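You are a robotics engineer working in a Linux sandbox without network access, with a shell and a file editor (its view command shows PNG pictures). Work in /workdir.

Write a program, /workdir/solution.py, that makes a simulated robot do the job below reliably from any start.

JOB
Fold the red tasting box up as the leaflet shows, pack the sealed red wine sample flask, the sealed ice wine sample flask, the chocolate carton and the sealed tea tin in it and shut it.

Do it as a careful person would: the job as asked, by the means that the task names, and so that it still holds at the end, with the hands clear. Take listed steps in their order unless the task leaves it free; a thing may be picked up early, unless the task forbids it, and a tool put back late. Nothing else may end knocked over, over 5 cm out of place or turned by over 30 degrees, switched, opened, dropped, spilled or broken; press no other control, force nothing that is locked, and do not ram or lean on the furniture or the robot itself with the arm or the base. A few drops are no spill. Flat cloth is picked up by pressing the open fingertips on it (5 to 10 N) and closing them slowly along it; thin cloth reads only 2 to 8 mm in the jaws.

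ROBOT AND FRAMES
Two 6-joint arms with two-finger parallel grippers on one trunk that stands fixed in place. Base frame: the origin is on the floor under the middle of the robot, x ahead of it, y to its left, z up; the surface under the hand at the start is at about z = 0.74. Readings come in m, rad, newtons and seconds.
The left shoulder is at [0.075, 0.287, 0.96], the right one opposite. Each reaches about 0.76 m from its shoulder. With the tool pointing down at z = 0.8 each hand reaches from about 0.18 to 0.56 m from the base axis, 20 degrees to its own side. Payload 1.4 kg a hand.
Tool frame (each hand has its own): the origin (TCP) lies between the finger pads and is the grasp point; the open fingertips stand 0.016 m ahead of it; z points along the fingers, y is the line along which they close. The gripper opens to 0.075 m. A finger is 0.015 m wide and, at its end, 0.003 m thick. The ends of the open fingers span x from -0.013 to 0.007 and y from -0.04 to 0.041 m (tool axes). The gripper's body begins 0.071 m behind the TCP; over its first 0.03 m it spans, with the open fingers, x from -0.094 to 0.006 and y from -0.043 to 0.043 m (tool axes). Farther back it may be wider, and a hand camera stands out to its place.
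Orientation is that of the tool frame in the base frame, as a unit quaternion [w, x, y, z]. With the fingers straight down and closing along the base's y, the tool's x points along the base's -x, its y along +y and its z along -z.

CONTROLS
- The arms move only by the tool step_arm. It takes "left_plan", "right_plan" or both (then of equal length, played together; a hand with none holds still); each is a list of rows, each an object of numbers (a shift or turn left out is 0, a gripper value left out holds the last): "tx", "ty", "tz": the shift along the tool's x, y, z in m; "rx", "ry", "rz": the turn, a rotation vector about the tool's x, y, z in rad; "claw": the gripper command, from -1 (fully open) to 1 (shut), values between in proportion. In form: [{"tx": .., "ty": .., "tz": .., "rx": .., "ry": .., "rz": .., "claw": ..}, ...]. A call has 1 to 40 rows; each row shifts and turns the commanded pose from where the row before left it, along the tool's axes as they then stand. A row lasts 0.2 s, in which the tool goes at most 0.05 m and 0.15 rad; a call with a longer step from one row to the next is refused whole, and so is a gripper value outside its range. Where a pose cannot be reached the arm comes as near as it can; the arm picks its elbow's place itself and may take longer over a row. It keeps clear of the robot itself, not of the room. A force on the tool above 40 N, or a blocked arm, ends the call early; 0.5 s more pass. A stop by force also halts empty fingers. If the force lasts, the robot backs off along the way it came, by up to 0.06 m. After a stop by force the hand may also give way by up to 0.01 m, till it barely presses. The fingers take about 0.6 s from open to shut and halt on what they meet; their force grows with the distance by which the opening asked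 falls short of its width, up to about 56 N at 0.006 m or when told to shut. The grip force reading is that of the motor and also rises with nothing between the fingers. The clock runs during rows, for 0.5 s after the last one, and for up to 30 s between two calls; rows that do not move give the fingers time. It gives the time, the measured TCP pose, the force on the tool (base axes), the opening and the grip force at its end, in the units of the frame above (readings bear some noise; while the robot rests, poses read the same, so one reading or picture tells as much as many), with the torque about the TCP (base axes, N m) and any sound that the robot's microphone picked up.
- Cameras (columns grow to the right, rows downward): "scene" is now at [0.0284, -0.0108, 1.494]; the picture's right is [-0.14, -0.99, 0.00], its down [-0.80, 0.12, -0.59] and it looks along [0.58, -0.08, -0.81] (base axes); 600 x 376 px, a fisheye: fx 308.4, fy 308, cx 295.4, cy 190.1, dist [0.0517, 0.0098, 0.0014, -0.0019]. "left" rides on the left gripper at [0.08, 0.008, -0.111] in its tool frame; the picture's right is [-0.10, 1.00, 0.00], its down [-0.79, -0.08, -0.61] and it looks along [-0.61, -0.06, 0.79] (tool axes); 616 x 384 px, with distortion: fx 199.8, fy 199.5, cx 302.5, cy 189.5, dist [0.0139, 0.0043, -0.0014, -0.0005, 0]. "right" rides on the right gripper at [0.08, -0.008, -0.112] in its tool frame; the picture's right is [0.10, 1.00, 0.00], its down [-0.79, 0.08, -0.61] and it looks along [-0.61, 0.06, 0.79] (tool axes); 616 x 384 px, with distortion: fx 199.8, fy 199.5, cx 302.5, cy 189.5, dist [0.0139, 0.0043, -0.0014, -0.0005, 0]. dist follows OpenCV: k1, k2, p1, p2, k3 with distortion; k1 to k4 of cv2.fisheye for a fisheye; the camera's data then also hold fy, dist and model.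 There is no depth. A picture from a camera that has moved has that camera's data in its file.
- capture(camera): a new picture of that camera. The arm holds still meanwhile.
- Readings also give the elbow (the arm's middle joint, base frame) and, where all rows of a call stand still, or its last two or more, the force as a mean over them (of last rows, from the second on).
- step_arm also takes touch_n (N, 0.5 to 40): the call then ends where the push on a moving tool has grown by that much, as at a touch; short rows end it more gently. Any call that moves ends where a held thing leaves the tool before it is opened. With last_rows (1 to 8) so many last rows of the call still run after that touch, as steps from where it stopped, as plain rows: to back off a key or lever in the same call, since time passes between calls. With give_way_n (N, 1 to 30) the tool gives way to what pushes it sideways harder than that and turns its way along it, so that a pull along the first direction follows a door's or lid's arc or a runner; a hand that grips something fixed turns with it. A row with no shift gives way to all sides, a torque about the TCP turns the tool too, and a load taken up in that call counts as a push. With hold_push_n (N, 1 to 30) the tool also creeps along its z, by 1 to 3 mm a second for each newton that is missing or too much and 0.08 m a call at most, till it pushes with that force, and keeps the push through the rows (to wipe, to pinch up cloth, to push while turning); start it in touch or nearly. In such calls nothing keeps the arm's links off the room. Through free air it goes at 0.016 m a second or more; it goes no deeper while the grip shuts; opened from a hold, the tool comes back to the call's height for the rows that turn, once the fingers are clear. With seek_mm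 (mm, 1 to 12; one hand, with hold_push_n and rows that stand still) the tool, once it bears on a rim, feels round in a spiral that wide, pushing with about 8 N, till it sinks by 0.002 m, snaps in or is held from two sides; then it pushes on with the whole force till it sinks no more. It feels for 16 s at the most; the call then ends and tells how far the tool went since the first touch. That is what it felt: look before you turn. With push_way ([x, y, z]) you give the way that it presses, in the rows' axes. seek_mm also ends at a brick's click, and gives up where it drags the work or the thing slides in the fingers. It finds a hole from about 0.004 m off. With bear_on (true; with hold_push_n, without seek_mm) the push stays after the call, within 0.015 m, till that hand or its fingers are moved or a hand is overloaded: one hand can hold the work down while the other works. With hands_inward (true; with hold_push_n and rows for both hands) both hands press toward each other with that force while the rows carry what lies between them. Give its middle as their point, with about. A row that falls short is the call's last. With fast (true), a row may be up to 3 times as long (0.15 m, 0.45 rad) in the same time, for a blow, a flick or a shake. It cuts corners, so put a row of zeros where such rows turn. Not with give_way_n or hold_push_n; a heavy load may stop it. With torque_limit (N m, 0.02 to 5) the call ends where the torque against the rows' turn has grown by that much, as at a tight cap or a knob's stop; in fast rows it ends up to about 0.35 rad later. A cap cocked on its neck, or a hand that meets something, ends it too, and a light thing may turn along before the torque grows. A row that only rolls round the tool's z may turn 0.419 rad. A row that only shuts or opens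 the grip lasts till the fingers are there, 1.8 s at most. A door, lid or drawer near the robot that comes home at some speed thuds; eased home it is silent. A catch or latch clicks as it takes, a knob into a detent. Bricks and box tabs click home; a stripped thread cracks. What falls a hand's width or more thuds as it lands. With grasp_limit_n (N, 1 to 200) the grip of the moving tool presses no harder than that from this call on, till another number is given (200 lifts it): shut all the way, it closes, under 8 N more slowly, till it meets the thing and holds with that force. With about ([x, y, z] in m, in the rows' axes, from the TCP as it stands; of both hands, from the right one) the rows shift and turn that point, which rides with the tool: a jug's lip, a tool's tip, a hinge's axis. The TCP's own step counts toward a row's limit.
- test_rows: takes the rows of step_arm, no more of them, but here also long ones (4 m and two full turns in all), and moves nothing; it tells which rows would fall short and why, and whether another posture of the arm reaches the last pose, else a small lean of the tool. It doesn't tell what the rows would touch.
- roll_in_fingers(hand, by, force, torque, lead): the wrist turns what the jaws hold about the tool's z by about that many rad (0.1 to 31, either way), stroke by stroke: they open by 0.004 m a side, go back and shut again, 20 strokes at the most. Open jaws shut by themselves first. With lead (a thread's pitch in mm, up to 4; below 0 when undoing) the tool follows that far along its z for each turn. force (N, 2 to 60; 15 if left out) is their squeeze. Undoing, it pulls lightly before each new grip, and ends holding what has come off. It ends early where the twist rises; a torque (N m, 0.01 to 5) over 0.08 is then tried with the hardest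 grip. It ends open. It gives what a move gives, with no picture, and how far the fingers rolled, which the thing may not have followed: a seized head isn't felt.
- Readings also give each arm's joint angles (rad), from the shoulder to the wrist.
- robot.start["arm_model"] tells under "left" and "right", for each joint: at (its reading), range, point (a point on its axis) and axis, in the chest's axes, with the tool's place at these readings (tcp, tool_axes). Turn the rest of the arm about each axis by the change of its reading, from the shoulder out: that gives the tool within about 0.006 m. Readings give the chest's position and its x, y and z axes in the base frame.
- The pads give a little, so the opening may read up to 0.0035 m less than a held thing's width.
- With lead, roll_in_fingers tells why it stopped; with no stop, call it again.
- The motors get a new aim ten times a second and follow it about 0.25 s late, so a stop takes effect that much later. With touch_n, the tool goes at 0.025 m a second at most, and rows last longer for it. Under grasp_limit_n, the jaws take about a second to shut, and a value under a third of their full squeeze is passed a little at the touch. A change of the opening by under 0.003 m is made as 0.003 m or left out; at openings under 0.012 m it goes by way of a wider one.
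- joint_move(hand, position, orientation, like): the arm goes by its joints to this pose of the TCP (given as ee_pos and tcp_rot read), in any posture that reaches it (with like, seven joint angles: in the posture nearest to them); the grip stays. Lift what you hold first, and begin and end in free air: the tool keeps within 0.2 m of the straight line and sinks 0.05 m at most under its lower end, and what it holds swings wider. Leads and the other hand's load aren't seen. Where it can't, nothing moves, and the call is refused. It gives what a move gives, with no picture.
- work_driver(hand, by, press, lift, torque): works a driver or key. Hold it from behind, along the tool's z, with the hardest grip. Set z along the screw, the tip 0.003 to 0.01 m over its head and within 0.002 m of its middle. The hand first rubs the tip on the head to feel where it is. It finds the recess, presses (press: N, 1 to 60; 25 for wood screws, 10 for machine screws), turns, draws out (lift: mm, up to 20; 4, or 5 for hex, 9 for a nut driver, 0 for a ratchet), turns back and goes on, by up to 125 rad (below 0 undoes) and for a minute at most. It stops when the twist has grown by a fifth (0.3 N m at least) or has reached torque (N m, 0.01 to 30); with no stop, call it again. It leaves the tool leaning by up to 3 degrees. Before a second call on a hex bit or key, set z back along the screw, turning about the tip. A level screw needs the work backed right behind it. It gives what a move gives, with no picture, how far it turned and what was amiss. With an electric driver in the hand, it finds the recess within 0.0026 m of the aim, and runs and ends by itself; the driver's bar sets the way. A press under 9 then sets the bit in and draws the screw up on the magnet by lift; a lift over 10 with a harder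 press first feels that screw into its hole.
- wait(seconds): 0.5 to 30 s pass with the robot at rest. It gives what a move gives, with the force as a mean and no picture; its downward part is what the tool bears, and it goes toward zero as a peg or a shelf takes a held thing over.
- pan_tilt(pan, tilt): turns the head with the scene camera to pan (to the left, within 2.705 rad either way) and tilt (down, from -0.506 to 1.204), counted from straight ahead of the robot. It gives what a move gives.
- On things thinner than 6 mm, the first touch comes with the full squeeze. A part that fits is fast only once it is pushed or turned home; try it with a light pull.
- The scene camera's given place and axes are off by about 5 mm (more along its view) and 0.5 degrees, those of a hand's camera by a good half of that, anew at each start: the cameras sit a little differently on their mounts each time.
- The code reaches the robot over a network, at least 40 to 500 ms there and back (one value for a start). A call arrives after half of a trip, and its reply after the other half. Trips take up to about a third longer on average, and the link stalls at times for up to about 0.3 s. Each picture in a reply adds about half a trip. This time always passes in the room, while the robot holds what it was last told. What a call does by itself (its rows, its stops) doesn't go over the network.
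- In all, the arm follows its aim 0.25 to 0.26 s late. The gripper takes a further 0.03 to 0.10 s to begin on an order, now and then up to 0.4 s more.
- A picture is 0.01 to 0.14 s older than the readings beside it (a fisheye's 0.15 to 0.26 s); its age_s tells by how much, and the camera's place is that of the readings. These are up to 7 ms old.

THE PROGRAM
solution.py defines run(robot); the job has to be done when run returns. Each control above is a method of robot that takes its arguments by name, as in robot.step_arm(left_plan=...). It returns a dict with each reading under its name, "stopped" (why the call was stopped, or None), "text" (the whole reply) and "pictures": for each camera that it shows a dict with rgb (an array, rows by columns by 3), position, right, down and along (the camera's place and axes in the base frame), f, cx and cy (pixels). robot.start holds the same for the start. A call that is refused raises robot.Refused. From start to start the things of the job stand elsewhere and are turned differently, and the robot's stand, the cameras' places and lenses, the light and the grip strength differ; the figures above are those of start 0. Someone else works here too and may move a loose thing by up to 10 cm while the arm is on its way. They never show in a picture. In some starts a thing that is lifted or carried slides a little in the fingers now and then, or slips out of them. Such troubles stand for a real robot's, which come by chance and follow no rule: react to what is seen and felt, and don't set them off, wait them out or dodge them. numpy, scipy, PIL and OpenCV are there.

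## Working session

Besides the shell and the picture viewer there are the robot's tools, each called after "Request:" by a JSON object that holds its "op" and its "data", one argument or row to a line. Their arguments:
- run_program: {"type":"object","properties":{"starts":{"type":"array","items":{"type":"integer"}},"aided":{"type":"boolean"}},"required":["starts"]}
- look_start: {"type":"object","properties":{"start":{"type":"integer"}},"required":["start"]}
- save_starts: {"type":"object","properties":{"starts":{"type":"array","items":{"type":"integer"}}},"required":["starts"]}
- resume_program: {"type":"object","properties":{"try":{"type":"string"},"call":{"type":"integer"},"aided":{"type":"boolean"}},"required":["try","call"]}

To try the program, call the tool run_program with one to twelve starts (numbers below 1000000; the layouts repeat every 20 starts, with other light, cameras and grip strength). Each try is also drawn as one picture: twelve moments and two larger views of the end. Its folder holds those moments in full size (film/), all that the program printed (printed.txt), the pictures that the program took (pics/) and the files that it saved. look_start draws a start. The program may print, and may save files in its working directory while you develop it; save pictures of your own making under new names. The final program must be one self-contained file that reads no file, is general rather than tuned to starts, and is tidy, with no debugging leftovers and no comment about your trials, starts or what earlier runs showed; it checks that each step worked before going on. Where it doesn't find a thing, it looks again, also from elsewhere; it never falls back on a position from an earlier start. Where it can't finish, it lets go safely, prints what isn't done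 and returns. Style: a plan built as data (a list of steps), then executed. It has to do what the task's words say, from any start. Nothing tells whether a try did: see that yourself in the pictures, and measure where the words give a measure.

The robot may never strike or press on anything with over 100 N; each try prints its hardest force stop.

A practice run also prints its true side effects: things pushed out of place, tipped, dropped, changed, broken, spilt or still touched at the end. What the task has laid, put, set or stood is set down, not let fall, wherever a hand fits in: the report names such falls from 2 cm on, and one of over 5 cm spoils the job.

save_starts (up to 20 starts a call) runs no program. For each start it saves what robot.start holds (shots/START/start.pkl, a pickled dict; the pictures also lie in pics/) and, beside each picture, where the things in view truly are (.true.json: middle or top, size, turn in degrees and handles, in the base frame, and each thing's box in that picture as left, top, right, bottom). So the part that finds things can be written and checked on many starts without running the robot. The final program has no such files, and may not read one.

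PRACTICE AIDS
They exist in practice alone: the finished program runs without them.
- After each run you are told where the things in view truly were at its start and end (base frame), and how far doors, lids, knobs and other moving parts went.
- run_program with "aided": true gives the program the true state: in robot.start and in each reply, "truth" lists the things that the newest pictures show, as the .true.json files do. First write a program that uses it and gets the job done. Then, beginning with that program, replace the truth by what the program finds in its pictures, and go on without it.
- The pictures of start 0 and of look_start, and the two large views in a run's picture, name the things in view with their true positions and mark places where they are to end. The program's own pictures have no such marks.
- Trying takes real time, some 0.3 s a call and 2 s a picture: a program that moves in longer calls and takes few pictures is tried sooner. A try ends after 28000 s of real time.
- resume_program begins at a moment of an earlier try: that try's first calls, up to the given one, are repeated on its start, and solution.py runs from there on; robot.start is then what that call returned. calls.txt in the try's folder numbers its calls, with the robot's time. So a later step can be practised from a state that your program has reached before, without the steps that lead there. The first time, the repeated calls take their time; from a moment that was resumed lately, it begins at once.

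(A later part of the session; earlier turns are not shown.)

```bash
cd /workdir; ls; ls src dev; wc -l src/*.py
```

```text
dev
old
pics
runs
shots
solution.py
src
start0
view
dev:
dry.py
dryall.sh
e5.py
e6.py
e7.py
e8.py
e9.py
harness.py
last.sh
lay.py
lib.py
mk.py
mont.py
pics.py
prim.py
t.py
t2.py
t3.py
t4.py
t5.py
t6.py
t7.py
tables.pkl

src:
a_math.py
b_arm.py
c_box.py
d_see.py
d_things.py
e_rig.py
f_steps.py
g_fold.py
h_lid.py
i_pack.py
z_run.py
   75 src/a_math.py
  115 src/b_arm.py
  118 src/c_box.py
  266 src/d_see.py
  120 src/d_things.py
  192 src/e_rig.py
  194 src/f_steps.py
  256 src/g_fold.py
  107 src/h_lid.py
   99 src/i_pack.py
   66 src/z_run.py
 1608 total
```

```bash
cd /workdir; cat src/a_math.py src/b_arm.py src/c_box.py
```

```text
"""Fold the red tasting box, pack the four samples in it and shut it.

Lengths are in mm, forces in N and angles in degrees, except for joint angles and rotation vectors (rad).
The box frame has its origin on the table under the middle of the box's floor, u toward the lid, v to the left.
"""
from collections import namedtuple
from functools import partial

import cv2
import numpy as np
from scipy.spatial.distance import cdist
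from scipy.spatial.transform import Rotation

HANDS = ('left', 'right')
SIGN = {'left': 1, 'right': -1}
OTHER = {'left': 'right', 'right': 'left'}
TABLE = 740.0
U, V, UP = np.eye(3)
MIRROR = np.diag([1.0, -1.0, 1.0])


class Failed(Exception):
    """A step that cannot be done."""


class OutOfReach(Failed):
    """A path that the arms cannot follow."""


def vec(*values):
    return np.array(values, float)


def norm(a):
    return float(np.linalg.norm(a))


def cos(degrees):
    return np.cos(np.radians(degrees))


def sin(degrees):
    return np.sin(np.radians(degrees))


def bearing(x, y):
    return np.degrees(np.arctan2(y, x))


def matrix(rotvec):
    return cv2.Rodrigues(np.array(rotvec, float))[0]


def rotvec(R):
    return Rotation.from_matrix(R).as_rotvec()


def turn(axis, degrees):
    return matrix(np.radians(degrees) * np.asarray(axis))


def down(yaw=0, pitch=0, roll=0):
    """Tool axes. At zero the fingers point down, with the camera toward the robot; a negative pitch leans the
    hand toward its camera, a negative roll to the camera's left."""
    return turn(UP, yaw) @ turn(V, pitch) @ turn(U, roll) @ np.diag([-1.0, 1.0, -1.0])


def mirrored(hand, a):
    """A point or tool axes, given for the left hand, for this hand."""
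    a = np.array(a, float)
    if hand == 'left':
        return a
    return MIRROR @ a @ MIRROR if a.ndim == 2 else MIRROR @ a


# ---------------------------------------------------------------- the arms

JOINTS = [0, 1, 3, 4, 5, 6]
TIP = 16.0
OPEN = 75.0
SHELF_X, SHELF_Z = 168, 865
STIFFNESS = 1000 * vec(75, 70, 75, 12, 11, 10)
# Spread of the errors of an arm: joint zeros, base shift and turn, sag, backlash, camera shift and turn.
ARM_SPREAD = np.repeat([0.02, 0.05, 6, 0.015, 0.003, 0.01, 0.005, 2, 0.004], [3, 3, 3, 3, 2, 2, 2, 3, 3])


def finger_balls():
    balls = []
    for back, radius in ((3, 2), (9, 2.5), (16, 3.2), (24, 4.4), (33, 6), (44, 9), (56, 12.5), (68, 14)):
        width = 12.5 + 0.85 * back + 1.4 * max(0, back - 50)
        for x in np.linspace(6 - radius, 6 - width + radius, int(width / (1.6 * radius + 1)) + 1):
            balls.append((x, radius, -back, radius))
    return np.array(balls)


FINGER = finger_balls()
PALM = np.array([(x, y, -91, 14) for x in (-6, -31, -57, -82) for y in (-34, -11, 11, 34)]
                + [(-44, 0, -back, 30) for back in (120, 145, 170, 190)] + [(-82, 0, -115, 18)]
                + [(x, 0, -134, 7) for x in range(-10, 80, 12)] + [(88, 0, -135, 20)], float)


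def clearance(a, b):
    """The gap between two sets of balls."""
    return (cdist(a[:, :3], b[:, :3]) - a[:, 3:] - b[:, 3]).min()


def shelf_clearance(balls):
    return (np.hypot(*np.maximum(balls[:, [0, 2]] - [SHELF_X, SHELF_Z], 0).T) - balls[:, 3]).min()


class Arm:
    """Kinematics of one arm, up to the point between its fingertips."""

    def __init__(self, model, chest):
        self.zero = np.array(model['at'])[JOINTS]
        self.limits = np.array(model['range'])[JOINTS]
        self.points = 1000 * (np.array(model['point'])[JOINTS] + chest)
        axes = np.array(model['axis'])[JOINTS]
        self.axes = axes / np.linalg.norm(axes, axis=1)[:, None]
        self.tool = Rotation.from_matrix(np.array(model['tool_axes']).T).as_matrix()
        self.tip = 1000 * (np.array(model['tcp']) + chest) + TIP * self.tool[:, 2]

    def pose(self, q):
        """The tip, the tool axes, and a point on and the direction of each joint's axis."""
        R, shift, points, axes = np.eye(3), np.zeros(3), [], []
        for point, axis, angle in zip(self.points, self.axes, q - self.zero):
            points.append(R @ point + shift)
            axes.append(R @ axis)
            step = matrix(axis * angle)
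            shift = shift + R @ (point - step @ point)
            R = R @ step
        return R @ self.tip + shift, R @ self.tool, np.array(points), np.array(axes)

    def jacobian(self, q):
        tip, R, points, axes = self.pose(q)
        return tip, R, np.vstack([np.cross(axes, tip - points).T, axes.T])

    def solve(self, tip, R, q):
        """The joint angles near q for this pose, and by how much they miss it."""
        for _ in range(40):
            at, axes, J = self.jacobian(q)
            miss = np.r_[tip - at, 200 * rotvec(R @ axes.T)]
            if norm(miss) < 0.02:
                break
            J[3:] *= 200
            step = J.T @ np.linalg.solve(J @ J.T + 10 * np.eye(6), miss)
            q = q + step * min(1, 0.4 / np.abs(step).max())
        return q, norm(miss)

    def posture(self, tip, R):
        """The joint angles for a pose with the elbow up and the wrist not flipped."""
        q = vec(0.6, 0.6, 1.7, 0.7, 1.57, 0)
        q[5] = np.radians(bearing(*(self.pose(q)[1].T @ R[:, 0])[:2])) * np.sign(self.axes[5] @ self.tool[:, 2])
        q = self.solve(tip, R, q)[0]
        q[5] = (q[5] + np.pi) % (2 * np.pi) - np.pi
        return q

    def room(self, q):
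        """How far the joints are from their stops."""
        return min((q - self.limits[:, 0]).min(), (self.limits[:, 1] - q).min())

    def error_effects(self, q):
        """The pose as read, and the shift and turn at the tip that each error of ARM_SPREAD brings."""
        tip, R, points, axes = self.pose(q)
        J = np.vstack([np.cross(axes, tip - points).T, axes.T])
        load = np.zeros(6)
        for mass, middle, last in ((1.4, points[1:3].mean(0), 1), (1.0, points[2:4].mean(0), 2),
                                   (0.8, points[4], 3), (0.7, points[5] + 40 * R[:, 2], 5)):
            load[:last + 1] -= 0.0098 * mass * np.cross(axes, middle - points)[:last + 1, 2]
        eye, nil = np.eye(3), np.zeros((3, 3))
        base = np.block([[eye, np.cross(eye, tip - points[0]).T], [nil, eye]])
        mount = np.block([[R, np.cross(R.T, R @ vec(-80, 0, 127)).T], [nil, R]])
        return tip, R, np.hstack([J, base, (J * load)[:, 1:5], (J * np.tanh(load / 0.05))[:, 3:5], mount])

    def balls(self, q, width):
        """Balls (x, y, z, radius) that fill the fingers, the hand and the arm."""
        tip, R, points, axes = self.pose(q)
        finger = FINGER + [0, width / 2, 0, 0]
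        hand = np.vstack([finger, finger * [1, -1, 1, 1], PALM])
        hand[:, :3] = hand[:, :3] @ R.T + tip
        wrist = points[5] - 35.3 * R[:, 2]
        out = (points[4] - wrist) / norm(points[4] - wrist)
        elbow = points[2] + np.cross(points[3] - points[2], axes[2]) * 0.2
        links = [(wrist + out * d, 33) for d in (45, 75)] + [((wrist + points[3]) / 2 + out * 35, 30)]
        links += [(points[3] + axes[3] * d, 36) for d in (-15, 15)] + [(points[2], 55)]
        links += [(elbow + (points[3] - elbow) * t, 34) for t in np.linspace(0.1, 0.9, 7)]
        links += [(points[1] + (points[2] - points[1]) * t, 40) for t in np.linspace(0, 0.8, 6)]
        return np.vstack([hand, [np.r_[middle, radius] for middle, radius in links]])


# ---------------------------------------------------------------- the box

CARD = 1.6
# A panel of the flat blank: what it hangs on, a point of its crease, the way out from the crease, its outline
# (which begins and ends at that crease) and those sides of the outline where further panels hang on it.
Panel = namedtuple('Panel', 'parent hinge out outline creases')


def blank():
    def both(half):
        return half + [(u, -v) for u, v in half[::-1]]

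    panels = {
        'floor': (None, (0, 0), (1, 0), both([(-65, 106), (65, 106)]), (0, 1, 2)),
        'front wall': ('floor', (-65, 0), (-1, 0), both([(-65, 106), (-117, 106)]), (1,)),
        'wall top': ('front wall', (-117, 0), (-1, 0), both([(-117, 104), (-121, 104)]), (1,)),
        'inner wall': ('wall top', (-121, 0), (-1, 0), both([(-121, 103.6), (-171.5, 100.8), (-171.5, 76),
                                                             (-173.5, 75), (-173.5, 41), (-171.5, 40)]), ()),
        'back wall': ('floor', (65, 0), (1, 0), both([(65, 106), (117, 106)]), (1,)),
        'lid': ('back wall', (117, 0), (1, 0), both([(117, 102), (238.2, 102)]), (0, 1, 2)),
        'tuck': ('lid', (238.2, 0), (1, 0), both([(238.2, 98.1), (283.2, 86)]), ())}
    for side, s in SIGN.items():
        for name, parent, hinge, out, outline, creases in (
                ('side', 'floor', (0, 106), (0, 1), [(-62.5, 106), (-62.5, 157.2), (62.5, 157.2), (62.5, 106)], (0, 2)),
                ('front ear', side + ' side', (-62.5, 130), (-1, 0),
                 [(-62.5, 157.2), (-102, 156.2), (-121.7, 146.3), (-121.7, 108), (-62.5, 108)], ()),
                ('back ear', side + ' side', (62.5, 130), (1, 0),
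                 [(62.5, 157.2), (99.8, 156.1), (119.3, 146.1), (119.3, 108), (62.5, 108)], ()),
                ('wing', 'lid', (170, 102), (0, 1),
                 [(120.9, 102), (127.3, 118.2), (142.7, 132.1), (170.2, 147.1), (216.3, 147), (234.1, 102)], ())):
            panels[f'{side} {name}'] = (parent, vec(1, s) * hinge, vec(1, s) * out, vec(1, s) * outline, creases)
    return {name: Panel(parent, vec(*hinge, 0), vec(*out, 0), np.pad(np.array(outline, float), ((0, 0), (0, 1))), creases)
            for name, (parent, hinge, out, outline, creases) in panels.items()}


PANELS = blank()
CREASES = list(PANELS)[1:]


def placed(angles):
    """For each panel, the turn and shift that take it from the flat blank to its place in the box frame."""
    places = {'floor': (np.eye(3), UP * CARD / 2)}
    for name in CREASES:
        panel = PANELS[name]
        R, shift = places[panel.parent]
        fold = turn(np.cross(panel.out, UP), angles.get(name, 0))
        places[name] = (R @ fold, shift + R @ (panel.hinge - fold @ panel.hinge))
    return places


def lineage(name):
    """The creases between a panel and the floor."""
    return [name] + lineage(PANELS[name].parent) if name in CREASES else []


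def bounds(outline):
    """Outward normals and offsets of the sides of an outline's convex hull."""
    hull = cv2.convexHull(outline[:, :2].astype(np.float32))[:, 0].astype(float)
    along = np.roll(hull, -1, 0) - hull
    normals = np.c_[along[:, 1], -along[:, 0]] / np.linalg.norm(along, axis=1)[:, None]
    return normals, (hull * normals).sum(1)


BOUNDS = {name: bounds(panel.outline) for name, panel in PANELS.items()}


def beyond(name, points):
    """How far points, given as on the flat blank, lie outside a panel's outline."""
    normals, offsets = BOUNDS[name]
    return (points[:, :2] @ normals.T - offsets).max(1)


def card_clearance(angles, balls):
    """The gap between the card and some balls."""
    gaps = []
    for name, (R, shift) in placed(angles).items():
        flat = (balls[:, :3] - shift) @ R
        gaps.append(np.hypot(np.maximum(beyond(name, flat), 0), flat[:, 2]) - balls[:, 3])
    return np.min(gaps)


def rim_samples(spacing=4):
    """Points along the panels' outlines: panel, place, outward direction and whether the card is cut there."""
    samples = []
    for index, panel in enumerate(PANELS.values()):
        ends = np.roll(panel.outline, -1, 0)
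        sense = np.sign(np.cross(panel.outline, ends)[:, 2].sum())
        for side, (a, b) in enumerate(zip(panel.outline, ends)):
            count = int(norm(b - a) / spacing - 0.5)
            cut = side not in panel.creases and side < len(ends) - 1
            samples += [(index, a + (b - a) * (k + 1) / (count + 1), sense * np.cross(b - a, UP) / norm(b - a), cut)
                        for k in range(count)]
    return [np.array(column) for column in zip(*samples)]


def face_samples(spacing=14):
    """Points spread over the panels: panel and place."""
    grid = np.mgrid[-175:290:spacing, -154:160:spacing, 0:1].reshape(3, -1).T.astype(float)
    inside = [grid[beyond(name, grid) < 0] for name in PANELS]
    return np.repeat(np.arange(len(inside)), [len(part) for part in inside]), np.vstack(inside)


RIM_PANEL, RIM, RIM_OUT, RIM_CUT = rim_samples()
FACE_PANEL, FACE = face_samples()
MOVED_BY = np.array([[crease in lineage(name) for crease in CREASES] for name in PANELS])


def first_hit(places, eye, targets):
    """Where rays from the eye first meet the card, in parts of the way to their targets (infinite if never)."""
    first = np.full(len(targets), np.inf)
    for name, (R, shift) in places.items():
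        start, rays = (eye - shift) @ R, (targets - eye) @ R
        part = -start[2] / np.where(np.abs(rays[:, 2]) < 1e-9, 1e-9, rays[:, 2])
        hit = (part > 0) & (beyond(name, start + part[:, None] * rays) < 0.5)
        first = np.where(hit, np.minimum(first, part), first)
    return first
```

```bash
cd /workdir; cat src/d_see.py src/d_things.py
```

```text
# ---------------------------------------------------------------- seeing the box

class View:
    """A picture with its camera's place and axes in the box frame."""

    def __init__(self, picture, eye, axes, box):
        self.picture, self.eye, self.axes, self.box = picture, eye, axes, box

    def project(self, points):
        lens, k = self.picture, self.picture['dist']
        x, y, z = np.moveaxis((points - self.eye) @ self.axes, -1, 0)
        if lens['model'] == 'fisheye':
            r = np.hypot(x, y) + 1e-9
            angle = np.arctan2(r, z)
            scale = angle * np.polyval([k[3], k[2], k[1], k[0], 1], angle ** 2) / r
            x, y = x * scale, y * scale
        else:
            z = np.maximum(z, 0.3 * np.hypot(x, y) + 1e-6)
            a, b = x / z, y / z
            r2 = a * a + b * b
            scale = np.polyval([k[4], k[1], k[0], 1], r2)
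            x = a * scale + 2 * k[2] * a * b + k[3] * (r2 + 2 * a * a)
            y = b * scale + k[2] * (r2 + 2 * b * b) + 2 * k[3] * a * b
        return np.stack([lens['f'] * x + lens['cx'], lens['fy'] * y + lens['cy']], -1)

    def shows(self, points, balls):
        """Which points are in the picture, and neither behind the robot's shelf nor behind these balls."""
        height, width = self.picture['rgb'].shape[:2]
        pixels = self.project(points)
        shown = (pixels > 4).all(-1) & (pixels < [width - 5, height - 5]).all(-1)
        rays = points - self.eye
        reach = np.linalg.norm(rays, axis=-1)
        origin, axes = self.box
        to_shelf = vec(SHELF_X + 10, 0, SHELF_Z) - origin - axes @ self.eye
        if to_shelf[0] > 0:
            shown &= rays @ (np.cross(to_shelf, V) @ axes) > 0
        for middle, radius in zip(balls[:, :3] - self.eye, 1.15 * balls[:, 3] + 2):
            along = rays @ middle / reach
            shown &= (middle @ middle - along ** 2 > radius ** 2) | (along < 0) | (middle @ middle < 45 ** 2)
        return shown


def sample(image, pixels):
    flat = np.clip(pixels, -10, 2000).astype(np.float32)
    return cv2.remap(image, flat[..., 0], flat[..., 1], cv2.INTER_LINEAR, borderMode=cv2.BORDER_REPLICATE)


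def redness(rgb):
    """Grows with the share of red card in a pixel; wood, cut edges and the robot give next to none."""
    return np.maximum(rgb[..., 0] - 1.3 * rgb[..., 1], 0)


def is_card(rgb):
    red, green, blue = np.moveaxis(rgb, -1, 0)
    return (green < 0.56 * red) & (green - blue < 0.3 * (red - blue)) & (red > 35)


def find_edges(rgb, pixels, normals, against_card, radius):
    """Look along the normals for the end of the red card, or for its cut edge where more card lies behind it.
    Gives where one was found and how far out."""
    steps = np.arange(-radius - 2.5, radius + 2.6, 0.5)
    colours = sample(rgb, pixels[:, None] + steps[:, None] * normals[:, None])
    red, card = redness(colours), is_card(colours)
    inner, outer = card[:, :-10], card[:, 10:]
    fall = red[:, 4:-6] - red[:, 6:-4]
    dip = np.minimum(red[:, 1:-9], red[:, 9:-1]) - red[:, 5:-5]
    strength = np.maximum(np.where(against_card[:, None], dip, fall), 0)
    score = strength * (inner & (outer == against_card[:, None])) / (red[:, :-10] + 20)
    rows, best = np.arange(len(pixels)), score.argmax(1)
    near = np.clip(best[:, None] + np.arange(-3, 4), 0, score.shape[1] - 1)
    weights = strength[rows[:, None], near] + 1e-6
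    return score[rows, best] > 0.12, (steps[5:-5][near] * weights).sum(1) / weights.sum(1)


class Belief:
    """A Kalman filter over the errors of arms and cameras, the box's place and the angles of its creases."""

    ERRORS = {'left': slice(0, 24), 'right': slice(24, 48), 'scene': slice(48, 54)}
    JITTER, PLACE, ANGLES = slice(54, 60), slice(60, 63), slice(63, None)

    def __init__(self, arms):
        self.arms = arms
        spread = np.r_[ARM_SPREAD, ARM_SPREAD, [6] * 3, [0.01] * 3, np.ones(9), [0.3] * len(CREASES)]
        self.x, self.P = np.zeros(len(spread)), np.diag(spread ** 2)

    def assume(self, part, value, spread):
        """Start anew on a part of the state."""
        index = np.atleast_1d(np.arange(len(self.x))[part])
        self.x[index] = value
        self.P[index, :] = self.P[:, index] = 0
        self.P[index, index] = np.square(spread)

    def expect(self, crease, angle, spread=5):
        self.assume(self.ANGLES.start + CREASES.index(crease), angle, spread)

    def loosen(self, shift):
        """The box may have slid by about this much."""
        self.assume(self.PLACE, self.x[self.PLACE].copy(), [shift, shift, shift / 2])

    @property
    def angles(self):
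        return dict(zip(CREASES, self.x[self.ANGLES]))

    @property
    def box(self):
        """Origin and axes of the box frame."""
        x, y, yaw = self.x[self.PLACE]
        return vec(x, y, TABLE), turn(UP, yaw)

    def error(self, hand, q):
        """The pose as read, and the shift and turn from there to the true one."""
        tip, R, effects = self.arms[hand].error_effects(q)
        twist = effects[:, :18] @ self.x[self.ERRORS[hand]][:18]
        return tip, R, twist[:3], matrix(twist[3:])

    def tool(self, hand, q):
        """The true tip and tool axes."""
        tip, R, shift, twist = self.error(hand, q)
        return tip + shift, twist @ R

    def balls(self, hand, q, width):
        tip, _, shift, twist = self.error(hand, q)
        balls = self.arms[hand].balls(q, width)
        balls[:, :3] = (balls[:, :3] - tip) @ twist.T + tip + shift
        return balls

    def joints(self, hand, tip, R, q):
        """The joint readings near q at which the tool truly has this pose, and by how much they miss it."""
        for _ in range(2):
            shift, twist = self.error(hand, q)[2:]
            q, miss = self.arms[hand].solve(tip - shift, twist.T @ R, q)
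        return q, miss

    def in_box(self, points):
        """Points or balls of the base frame, in the box frame."""
        origin, axes = self.box
        points = np.array(points, float)
        points[..., :3] = (points[..., :3] - origin) @ axes
        return points

    def view(self, shot):
        """The shot as a View, and how its camera shifts and turns in the box frame with the state."""
        picture, camera = shot.picture, shot.camera
        eye = 1000 * np.array(picture['position'])
        pivot, _, effects = self.arms[camera].error_effects(shot.q[camera]) if camera in HANDS else (eye, 0, np.eye(6))
        H = np.zeros((6, len(self.x)))
        H[:, self.ERRORS[camera]], H[:, self.JITTER] = effects, np.eye(6)
        twist = H @ self.x
        lever = matrix(twist[3:]) @ (eye - pivot)
        origin, axes = self.box
        eye = pivot + twist[:3] + lever - origin
        H[:3] += np.cross(H[3:].T, lever).T
        H[:, self.PLACE] = -np.c_[np.eye(6)[:, :2], np.radians(np.r_[np.cross(UP, eye), UP])]
        camera_axes = np.array([picture[k] for k in ('right', 'down', 'along')]).T
        view = View(picture, eye @ axes, axes.T @ matrix(twist[3:]) @ camera_axes, self.box)
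        return view, np.vstack([axes.T @ H[:3], axes.T @ H[3:]])

    def match(self, shot, radius):
        """Compare the rims that should show with the picture. Gives their panels, which were found, how many
        pixels off, and how they move in the picture with the state."""
        view, H = self.view(shot)
        places = placed(self.angles)
        turns, shifts = (np.array(column)[RIM_PANEL] for column in zip(*places.values()))
        points, out = np.einsum('nij,nj->ni', turns, RIM) + shifts, np.einsum('nij,nj->ni', turns, RIM_OUT)
        face, reach = turns[:, :, 2], np.linalg.norm(points - view.eye, axis=1)
        rays = (points - view.eye) / reach[:, None]
        facing = (rays * face).sum(1)
        across = np.cross(np.cross(face, out), rays) * np.sign(facing)[:, None]
        across /= np.linalg.norm(across, axis=1)[:, None] + 1e-9
        pixel = (reach / view.picture['f'])[:, None]
        behind = [np.isfinite(first_hit(places, view.eye, points + across * (1 + n * pixel))) for n in (2, 5)]
        edge_shows = RIM_CUT & (-(rays * out).sum(1) * CARD > 0.4 * pixel[:, 0])
        use = (first_hit(places, view.eye, points) > 1 - 2 / reach) & (np.abs(facing) * 45 > 4 * pixel[:, 0])
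        use &= (behind[0] == behind[1]) & (~behind[0] | (edge_shows & (points[:, 2] > 8)))
        use[use] = view.shows(points[use], self.in_box(shot.balls(self)))
        if not use.any():
            return RIM_PANEL[use], use[use], np.zeros(0), np.zeros((0, len(self.x)))
        points = (points - face * (np.sign(facing) * ~behind[0] * CARD / 2)[:, None])[use]
        pixels = view.project(points)
        slopes = np.stack([view.project(points + 0.1 * axis) - pixels for axis in np.eye(3)], -1) / 0.1
        normals = np.einsum('nij,nj->ni', slopes, np.cross(face, out)[use]) @ [[0, 1], [-1, 0]]
        normals *= (np.sign(np.einsum('ni,nij,nj->n', normals, slopes, across[use]))
                    / np.linalg.norm(normals, axis=1))[:, None]
        found, off = find_edges(shot.rgb, pixels, normals, behind[0][use], radius)
        gain = np.einsum('ni,nij->nj', normals, slopes)
        J = -np.c_[gain, np.cross(points - view.eye, gain)] @ H
        for k, name in enumerate(CREASES):
            R, shift = places[name]
            swing = np.cross(R @ np.cross(PANELS[name].out, UP), points - R @ PANELS[name].hinge - shift)
            J[:, self.ANGLES.start + k] = np.radians((gain * swing).sum(1)) * MOVED_BY[RIM_PANEL[use], k]
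        return RIM_PANEL[use], found, off, J

    def fit(self, shot, radius, guess):
        """Correct the state by a shot. Gives, for each panel, how many rim points should show and how many do."""
        self.assume(self.JITTER, 0, [0.5] * 3 + [0.003 if shot.camera in HANDS else 0.0005] * 3)
        before, prior, self.x = self.x, np.linalg.inv(self.P), guess
        while True:
            panels, found, off, J = self.match(shot, round(radius))
            step = np.zeros(len(before))
            for scale in (radius / 2, radius / 4, radius / 6, radius / 6):
                weighted = J.T * (found / (1 + ((off - J @ step) / scale) ** 2))
                information = prior + weighted @ J
                step = np.linalg.solve(information, weighted @ off + prior @ (before - self.x))
            self.x = self.x + step
            if radius <= 3:
                break
            radius *= 0.65
        P = np.linalg.inv(information)
        self.P = (P + P.T) / 2
        agree = found & (np.abs(off - J @ step) < 1.3)
        return {name: (int((panels == k).sum()), int(agree[panels == k].sum())) for k, name in enumerate(PANELS)}

    def update(self, shot, radius, tries=8):
        """Fit a shot, from several first guesses if need be. A poor fit changes nothing and gives None."""
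        x, P, best = self.x, self.P, (0, None)
        for guess in [x, *np.random.default_rng(0).multivariate_normal(x, P, tries - 1)]:
            self.x, self.P = x.copy(), P.copy()
            counts = self.fit(shot, radius, guess)
            expected, seen = np.sum(list(counts.values()), 0)
            if seen / (expected + 10) > best[0]:
                best = (seen / (expected + 10), counts, self.x, self.P)
            if best[0] > 0.85:
                break
        counts, self.x, self.P = best[1:] if best[0] > 0.55 else (None, x, P)
        return counts

    def evidence(self, shots, angles):
        """How many more rim points the shots bear out than not, were the creases at these angles."""
        x, self.x = self.x, self.x.copy()
        self.x[self.ANGLES] = list({**self.angles, **angles}.values())
        found = np.concatenate([self.match(shot, 3)[1] for shot in shots])
        self.x = x
        return 2 * found.sum() - len(found)

    def search(self, shot, span, turns):
        """Move the box to where it covers the most red and the least else, within span and over these turns."""
        view, cell = self.view(shot)[0], 4
        half = 420 // cell
        ticks = cell * np.arange(-half - span // cell, half + span // cell + 1)
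        ground = np.stack(np.meshgrid(ticks, ticks, [0.0], indexing='ij'), -1)[:, :, 0]
        red = np.where(is_card(sample(shot.rgb, view.project(ground))), 1, -1)
        red = cv2.blur((red * view.shows(ground, self.in_box(shot.balls(self)))).astype(np.float32), (3, 3))
        axes, shifts = (np.array(column)[FACE_PANEL] for column in zip(*placed(self.angles).values()))
        best = (-np.inf,)
        for yaw in turns:
            rays = (np.einsum('nij,nj->ni', axes, FACE) + shifts) @ turn(UP, yaw).T - view.eye
            cells = np.round((view.eye - rays * view.eye[2] / rays[:, 2:])[:, :2] / cell).astype(int) + half
            shape = np.zeros((2 * half + 1,) * 2, np.float32)
            shape[tuple(np.clip(cells, 0, 2 * half).T)] = 1
            _, score, _, (column, row) = cv2.minMaxLoc(cv2.matchTemplate(red, shape / shape.sum(), cv2.TM_CCORR))
            best = max(best, (score, row - span // cell, column - span // cell, yaw))
        self.x[self.PLACE] += self.box[1] @ vec(best[1] * cell, best[2] * cell, best[3])
        self.loosen(10)


class Shot:
    """A picture with the joint readings and grip widths of its moment."""

    def __init__(self, camera, picture, q, widths):
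        self.camera, self.picture, self.q, self.widths = camera, picture, q, widths
        self.rgb = picture['rgb'].astype(np.float32)

    def balls(self, belief):
        return np.vstack([belief.balls(hand, self.q[hand], self.widths[hand]) for hand in HANDS])


# ---------------------------------------------------------------- seeing the samples

# A sample: the hand that takes it; its body's length, width, height and corner radius; whether it is a flask, with
# a label and a cap; how its body, the ground round it and its label rank in some tints; and its berth in the box
# (u and v of its middle, and which way it lies).
Item = namedtuple('Item', 'hand length width height corner flask looks berth')
ITEMS = {'red wine flask': Item('left', 73, 40, 21, 4, True, {'light': (0, 0.9, 1), 'warm': (0, 1, 0)}, (3, 65, 0)),
         'ice wine flask': Item('left', 73, 40, 21, 4, True, {'blue': (0, 0.6, 1)}, (3, 16, 0)),
         'chocolate carton': Item('right', 85, 45, 20, 1, False, {'light': (0, 1), 'warm': (0, 1)}, (-19, -51, 90)),
         'tea tin': Item('right', 50, 50, 22, 25, False, {'green': (1, 0)}, (33, -44, 0))}
CAP = 23


def ramp(value, low, high):
    return np.clip((value - low) / (high - low), 0, 1).astype(np.float32)


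def tints(rgb):
    """Measures of colour, scaled so that a difference of one means next to nothing."""
    red, green, blue = np.moveaxis(rgb, -1, 0) + 12
    return {'light': np.log(red) / 0.2, 'warm': np.log(np.clip(red - blue, 25, 120) + 20) / 0.2,
            'blue': np.log(np.clip(blue / green, 0.35, 0.9)) / 0.1, 'green': np.log(np.clip(green / red, 0.85, 1.2)) / 0.07}


def outside(item, points):
    """How far points, given along and across a sample, lie outside its body."""
    over = np.abs(points[..., :2]) - vec(item.length, item.width) / 2 + item.corner
    return np.linalg.norm(np.maximum(over, 0), axis=-1) + np.minimum(over.max(-1), 0) - item.corner


def square(half, cell):
    """A level grid of points round the origin."""
    ticks = cell * np.arange(-(half // cell), half // cell + 1)
    return np.stack(np.meshgrid(ticks, ticks, [0.0], indexing='ij'), -1)[:, :, 0]


def seen_at(belief, shot, points):
    """The colours that a shot has at points of the base frame, and which of these it shows."""
    view, points = belief.view(shot)[0], belief.in_box(points)
    return sample(shot.rgb, view.project(points)), view.shows(points, belief.in_box(shot.balls(belief)))


def away_from(outline, points):
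    """How far points lie outside a convex outline that is given by its bounds."""
    normals, offsets = outline
    return (points[..., :2] @ normals.T - offsets).max(-1)


def survey_table(belief, shot):
    """The bounds of the table's top, and of what the leaflet takes up or hides of it."""
    def largest_patch(mask, least):
        mask = cv2.morphologyEx((mask & shown).astype(np.uint8), cv2.MORPH_OPEN, np.ones((least, least)))
        _, labels, stats, _ = cv2.connectedComponentsWithStats(mask)
        areas = np.r_[0, stats[1:, cv2.CC_STAT_AREA]]
        if areas.max() < 600:
            raise Failed('the table and the leaflet are not to be made out')
        return bounds(points[labels == areas.argmax()])

    points = vec(550, -100, TABLE) + square(600, 4)
    rgb, shown = seen_at(belief, shot, points)
    card = is_card(rgb)
    wood = np.median(rgb[shown & ~card & (np.abs(belief.in_box(points) - 50 * U) < 230).all(-1)], 0)
    red, green, blue = np.moveaxis(rgb, -1, 0) + 1
    pale = blue / red > min(wood[2] / wood[0] + 0.25, 0.85)
    top = card | ((red > 0.75 * wood[0]) & (red - blue > 0.5 * (wood[0] - wood[2])))
    return largest_patch(top, 9), largest_patch(pale & (green > 0.75 * wood[1]) & (points[..., 0] > 500), 2)


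def match_item(belief, shot, item, top, span, cell, yaws):
    """The score, x, y and yaw of the best match for a sample, within span of a point at the height of its top."""
    points = top + square(span + 66, cell)
    rgb, shown = seen_at(belief, shot, points)
    maps = tints(rgb)
    shown &= (away_from(belief.leaflet, points) > 30) & (away_from(belief.table, points) < 45)
    shown = (shown & ((maps['green'] < 1.3) | (rgb[..., 1] < 60) | ('green' in item.looks))).astype(np.float32)
    on_table = away_from(belief.table, top + square(span, cell)) < 12
    origin, axes = belief.box
    eye, patch, best = origin + axes @ belief.view(shot)[0].eye - top, square(66, cell), (0, *top[:2], 0)
    for yaw in yaws:
        R = turn(UP, yaw)
        body = np.min([outside(item, (patch + (patch - eye) * depth / eye[2]) @ R)
                       for depth in np.linspace(2 * item.flask, item.height - 2 * item.flask, 3)], 0)
        inside = ramp(body, cell / 2, -cell / 2)
        label = ramp((np.abs(patch @ R)[..., :2] - [22.5, 15.5]).max(-1), cell / 2, -cell / 2) * item.flask
        parts = [inside - label, ramp(body, 9, 7) - inside] + [label] * item.flask

        def sums(image):
            return np.array([cv2.matchTemplate(image * shown, part / part.sum(), cv2.TM_CCORR) for part in parts])

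        visible, score = np.maximum(sums(1), 0.05), 0
        for tint, ranks in item.looks.items():
            means, squares = sums(maps[tint]) / visible, sums(maps[tint] ** 2) / visible
            spread = np.sqrt(np.maximum(squares.mean(0) - means.mean(0) ** 2, 0) + 1)
            score = score + np.tensordot((ranks - np.mean(ranks)) / np.std(ranks), means, 1) / spread
        score *= on_table * ramp(visible.min(0), 0.3, 0.6) / len(parts) / len(item.looks)
        _, score, _, (column, row) = cv2.minMaxLoc(score)
        best = max(best, (score, *(top[:2] + cell * (vec(row, column) - span // cell)), yaw))
    return best


def cap_evidence(belief, shot, item, spot, lift):
    """Above 0 if a flask's cap seems to be at the end that its yaw points to, since that differs more from its flanks."""
    patch = np.mgrid[44:58:2, -5:6:2, 0:1].reshape(3, -1).T
    contrast = []
    for yaw in (spot[2], spot[2] + 180):
        points = (patch + V * vec(0, 16, -16)[:, None, None]) @ turn(UP, yaw).T
        middle, *flanks = np.log(seen_at(belief, shot, points + vec(*spot[:2], TABLE + lift + item.height / 2))[0] + 10)
        contrast.append(np.min([np.abs(middle - flank).mean() + 3 * (middle - flank).std(-1).mean() for flank in flanks]))
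    return contrast[0] - contrast[1]


def find_item(belief, shot, item, near, span, lift=0):
    """The x, y and yaw of a sample's body and how sure that is, if the shot shows it within span of a place."""
    top = vec(*near[:2], TABLE + lift + item.height)
    is_round = item.length == item.width
    _, *top[:2], yaw = match_item(belief, shot, item, top, span, 3, [0] if is_round else range(0, 180, 12))
    score, *spot = match_item(belief, shot, item, top, 9, 1, [0] if is_round else yaw + np.arange(-12, 13, 1.5))
    return vec(*spot), score
```

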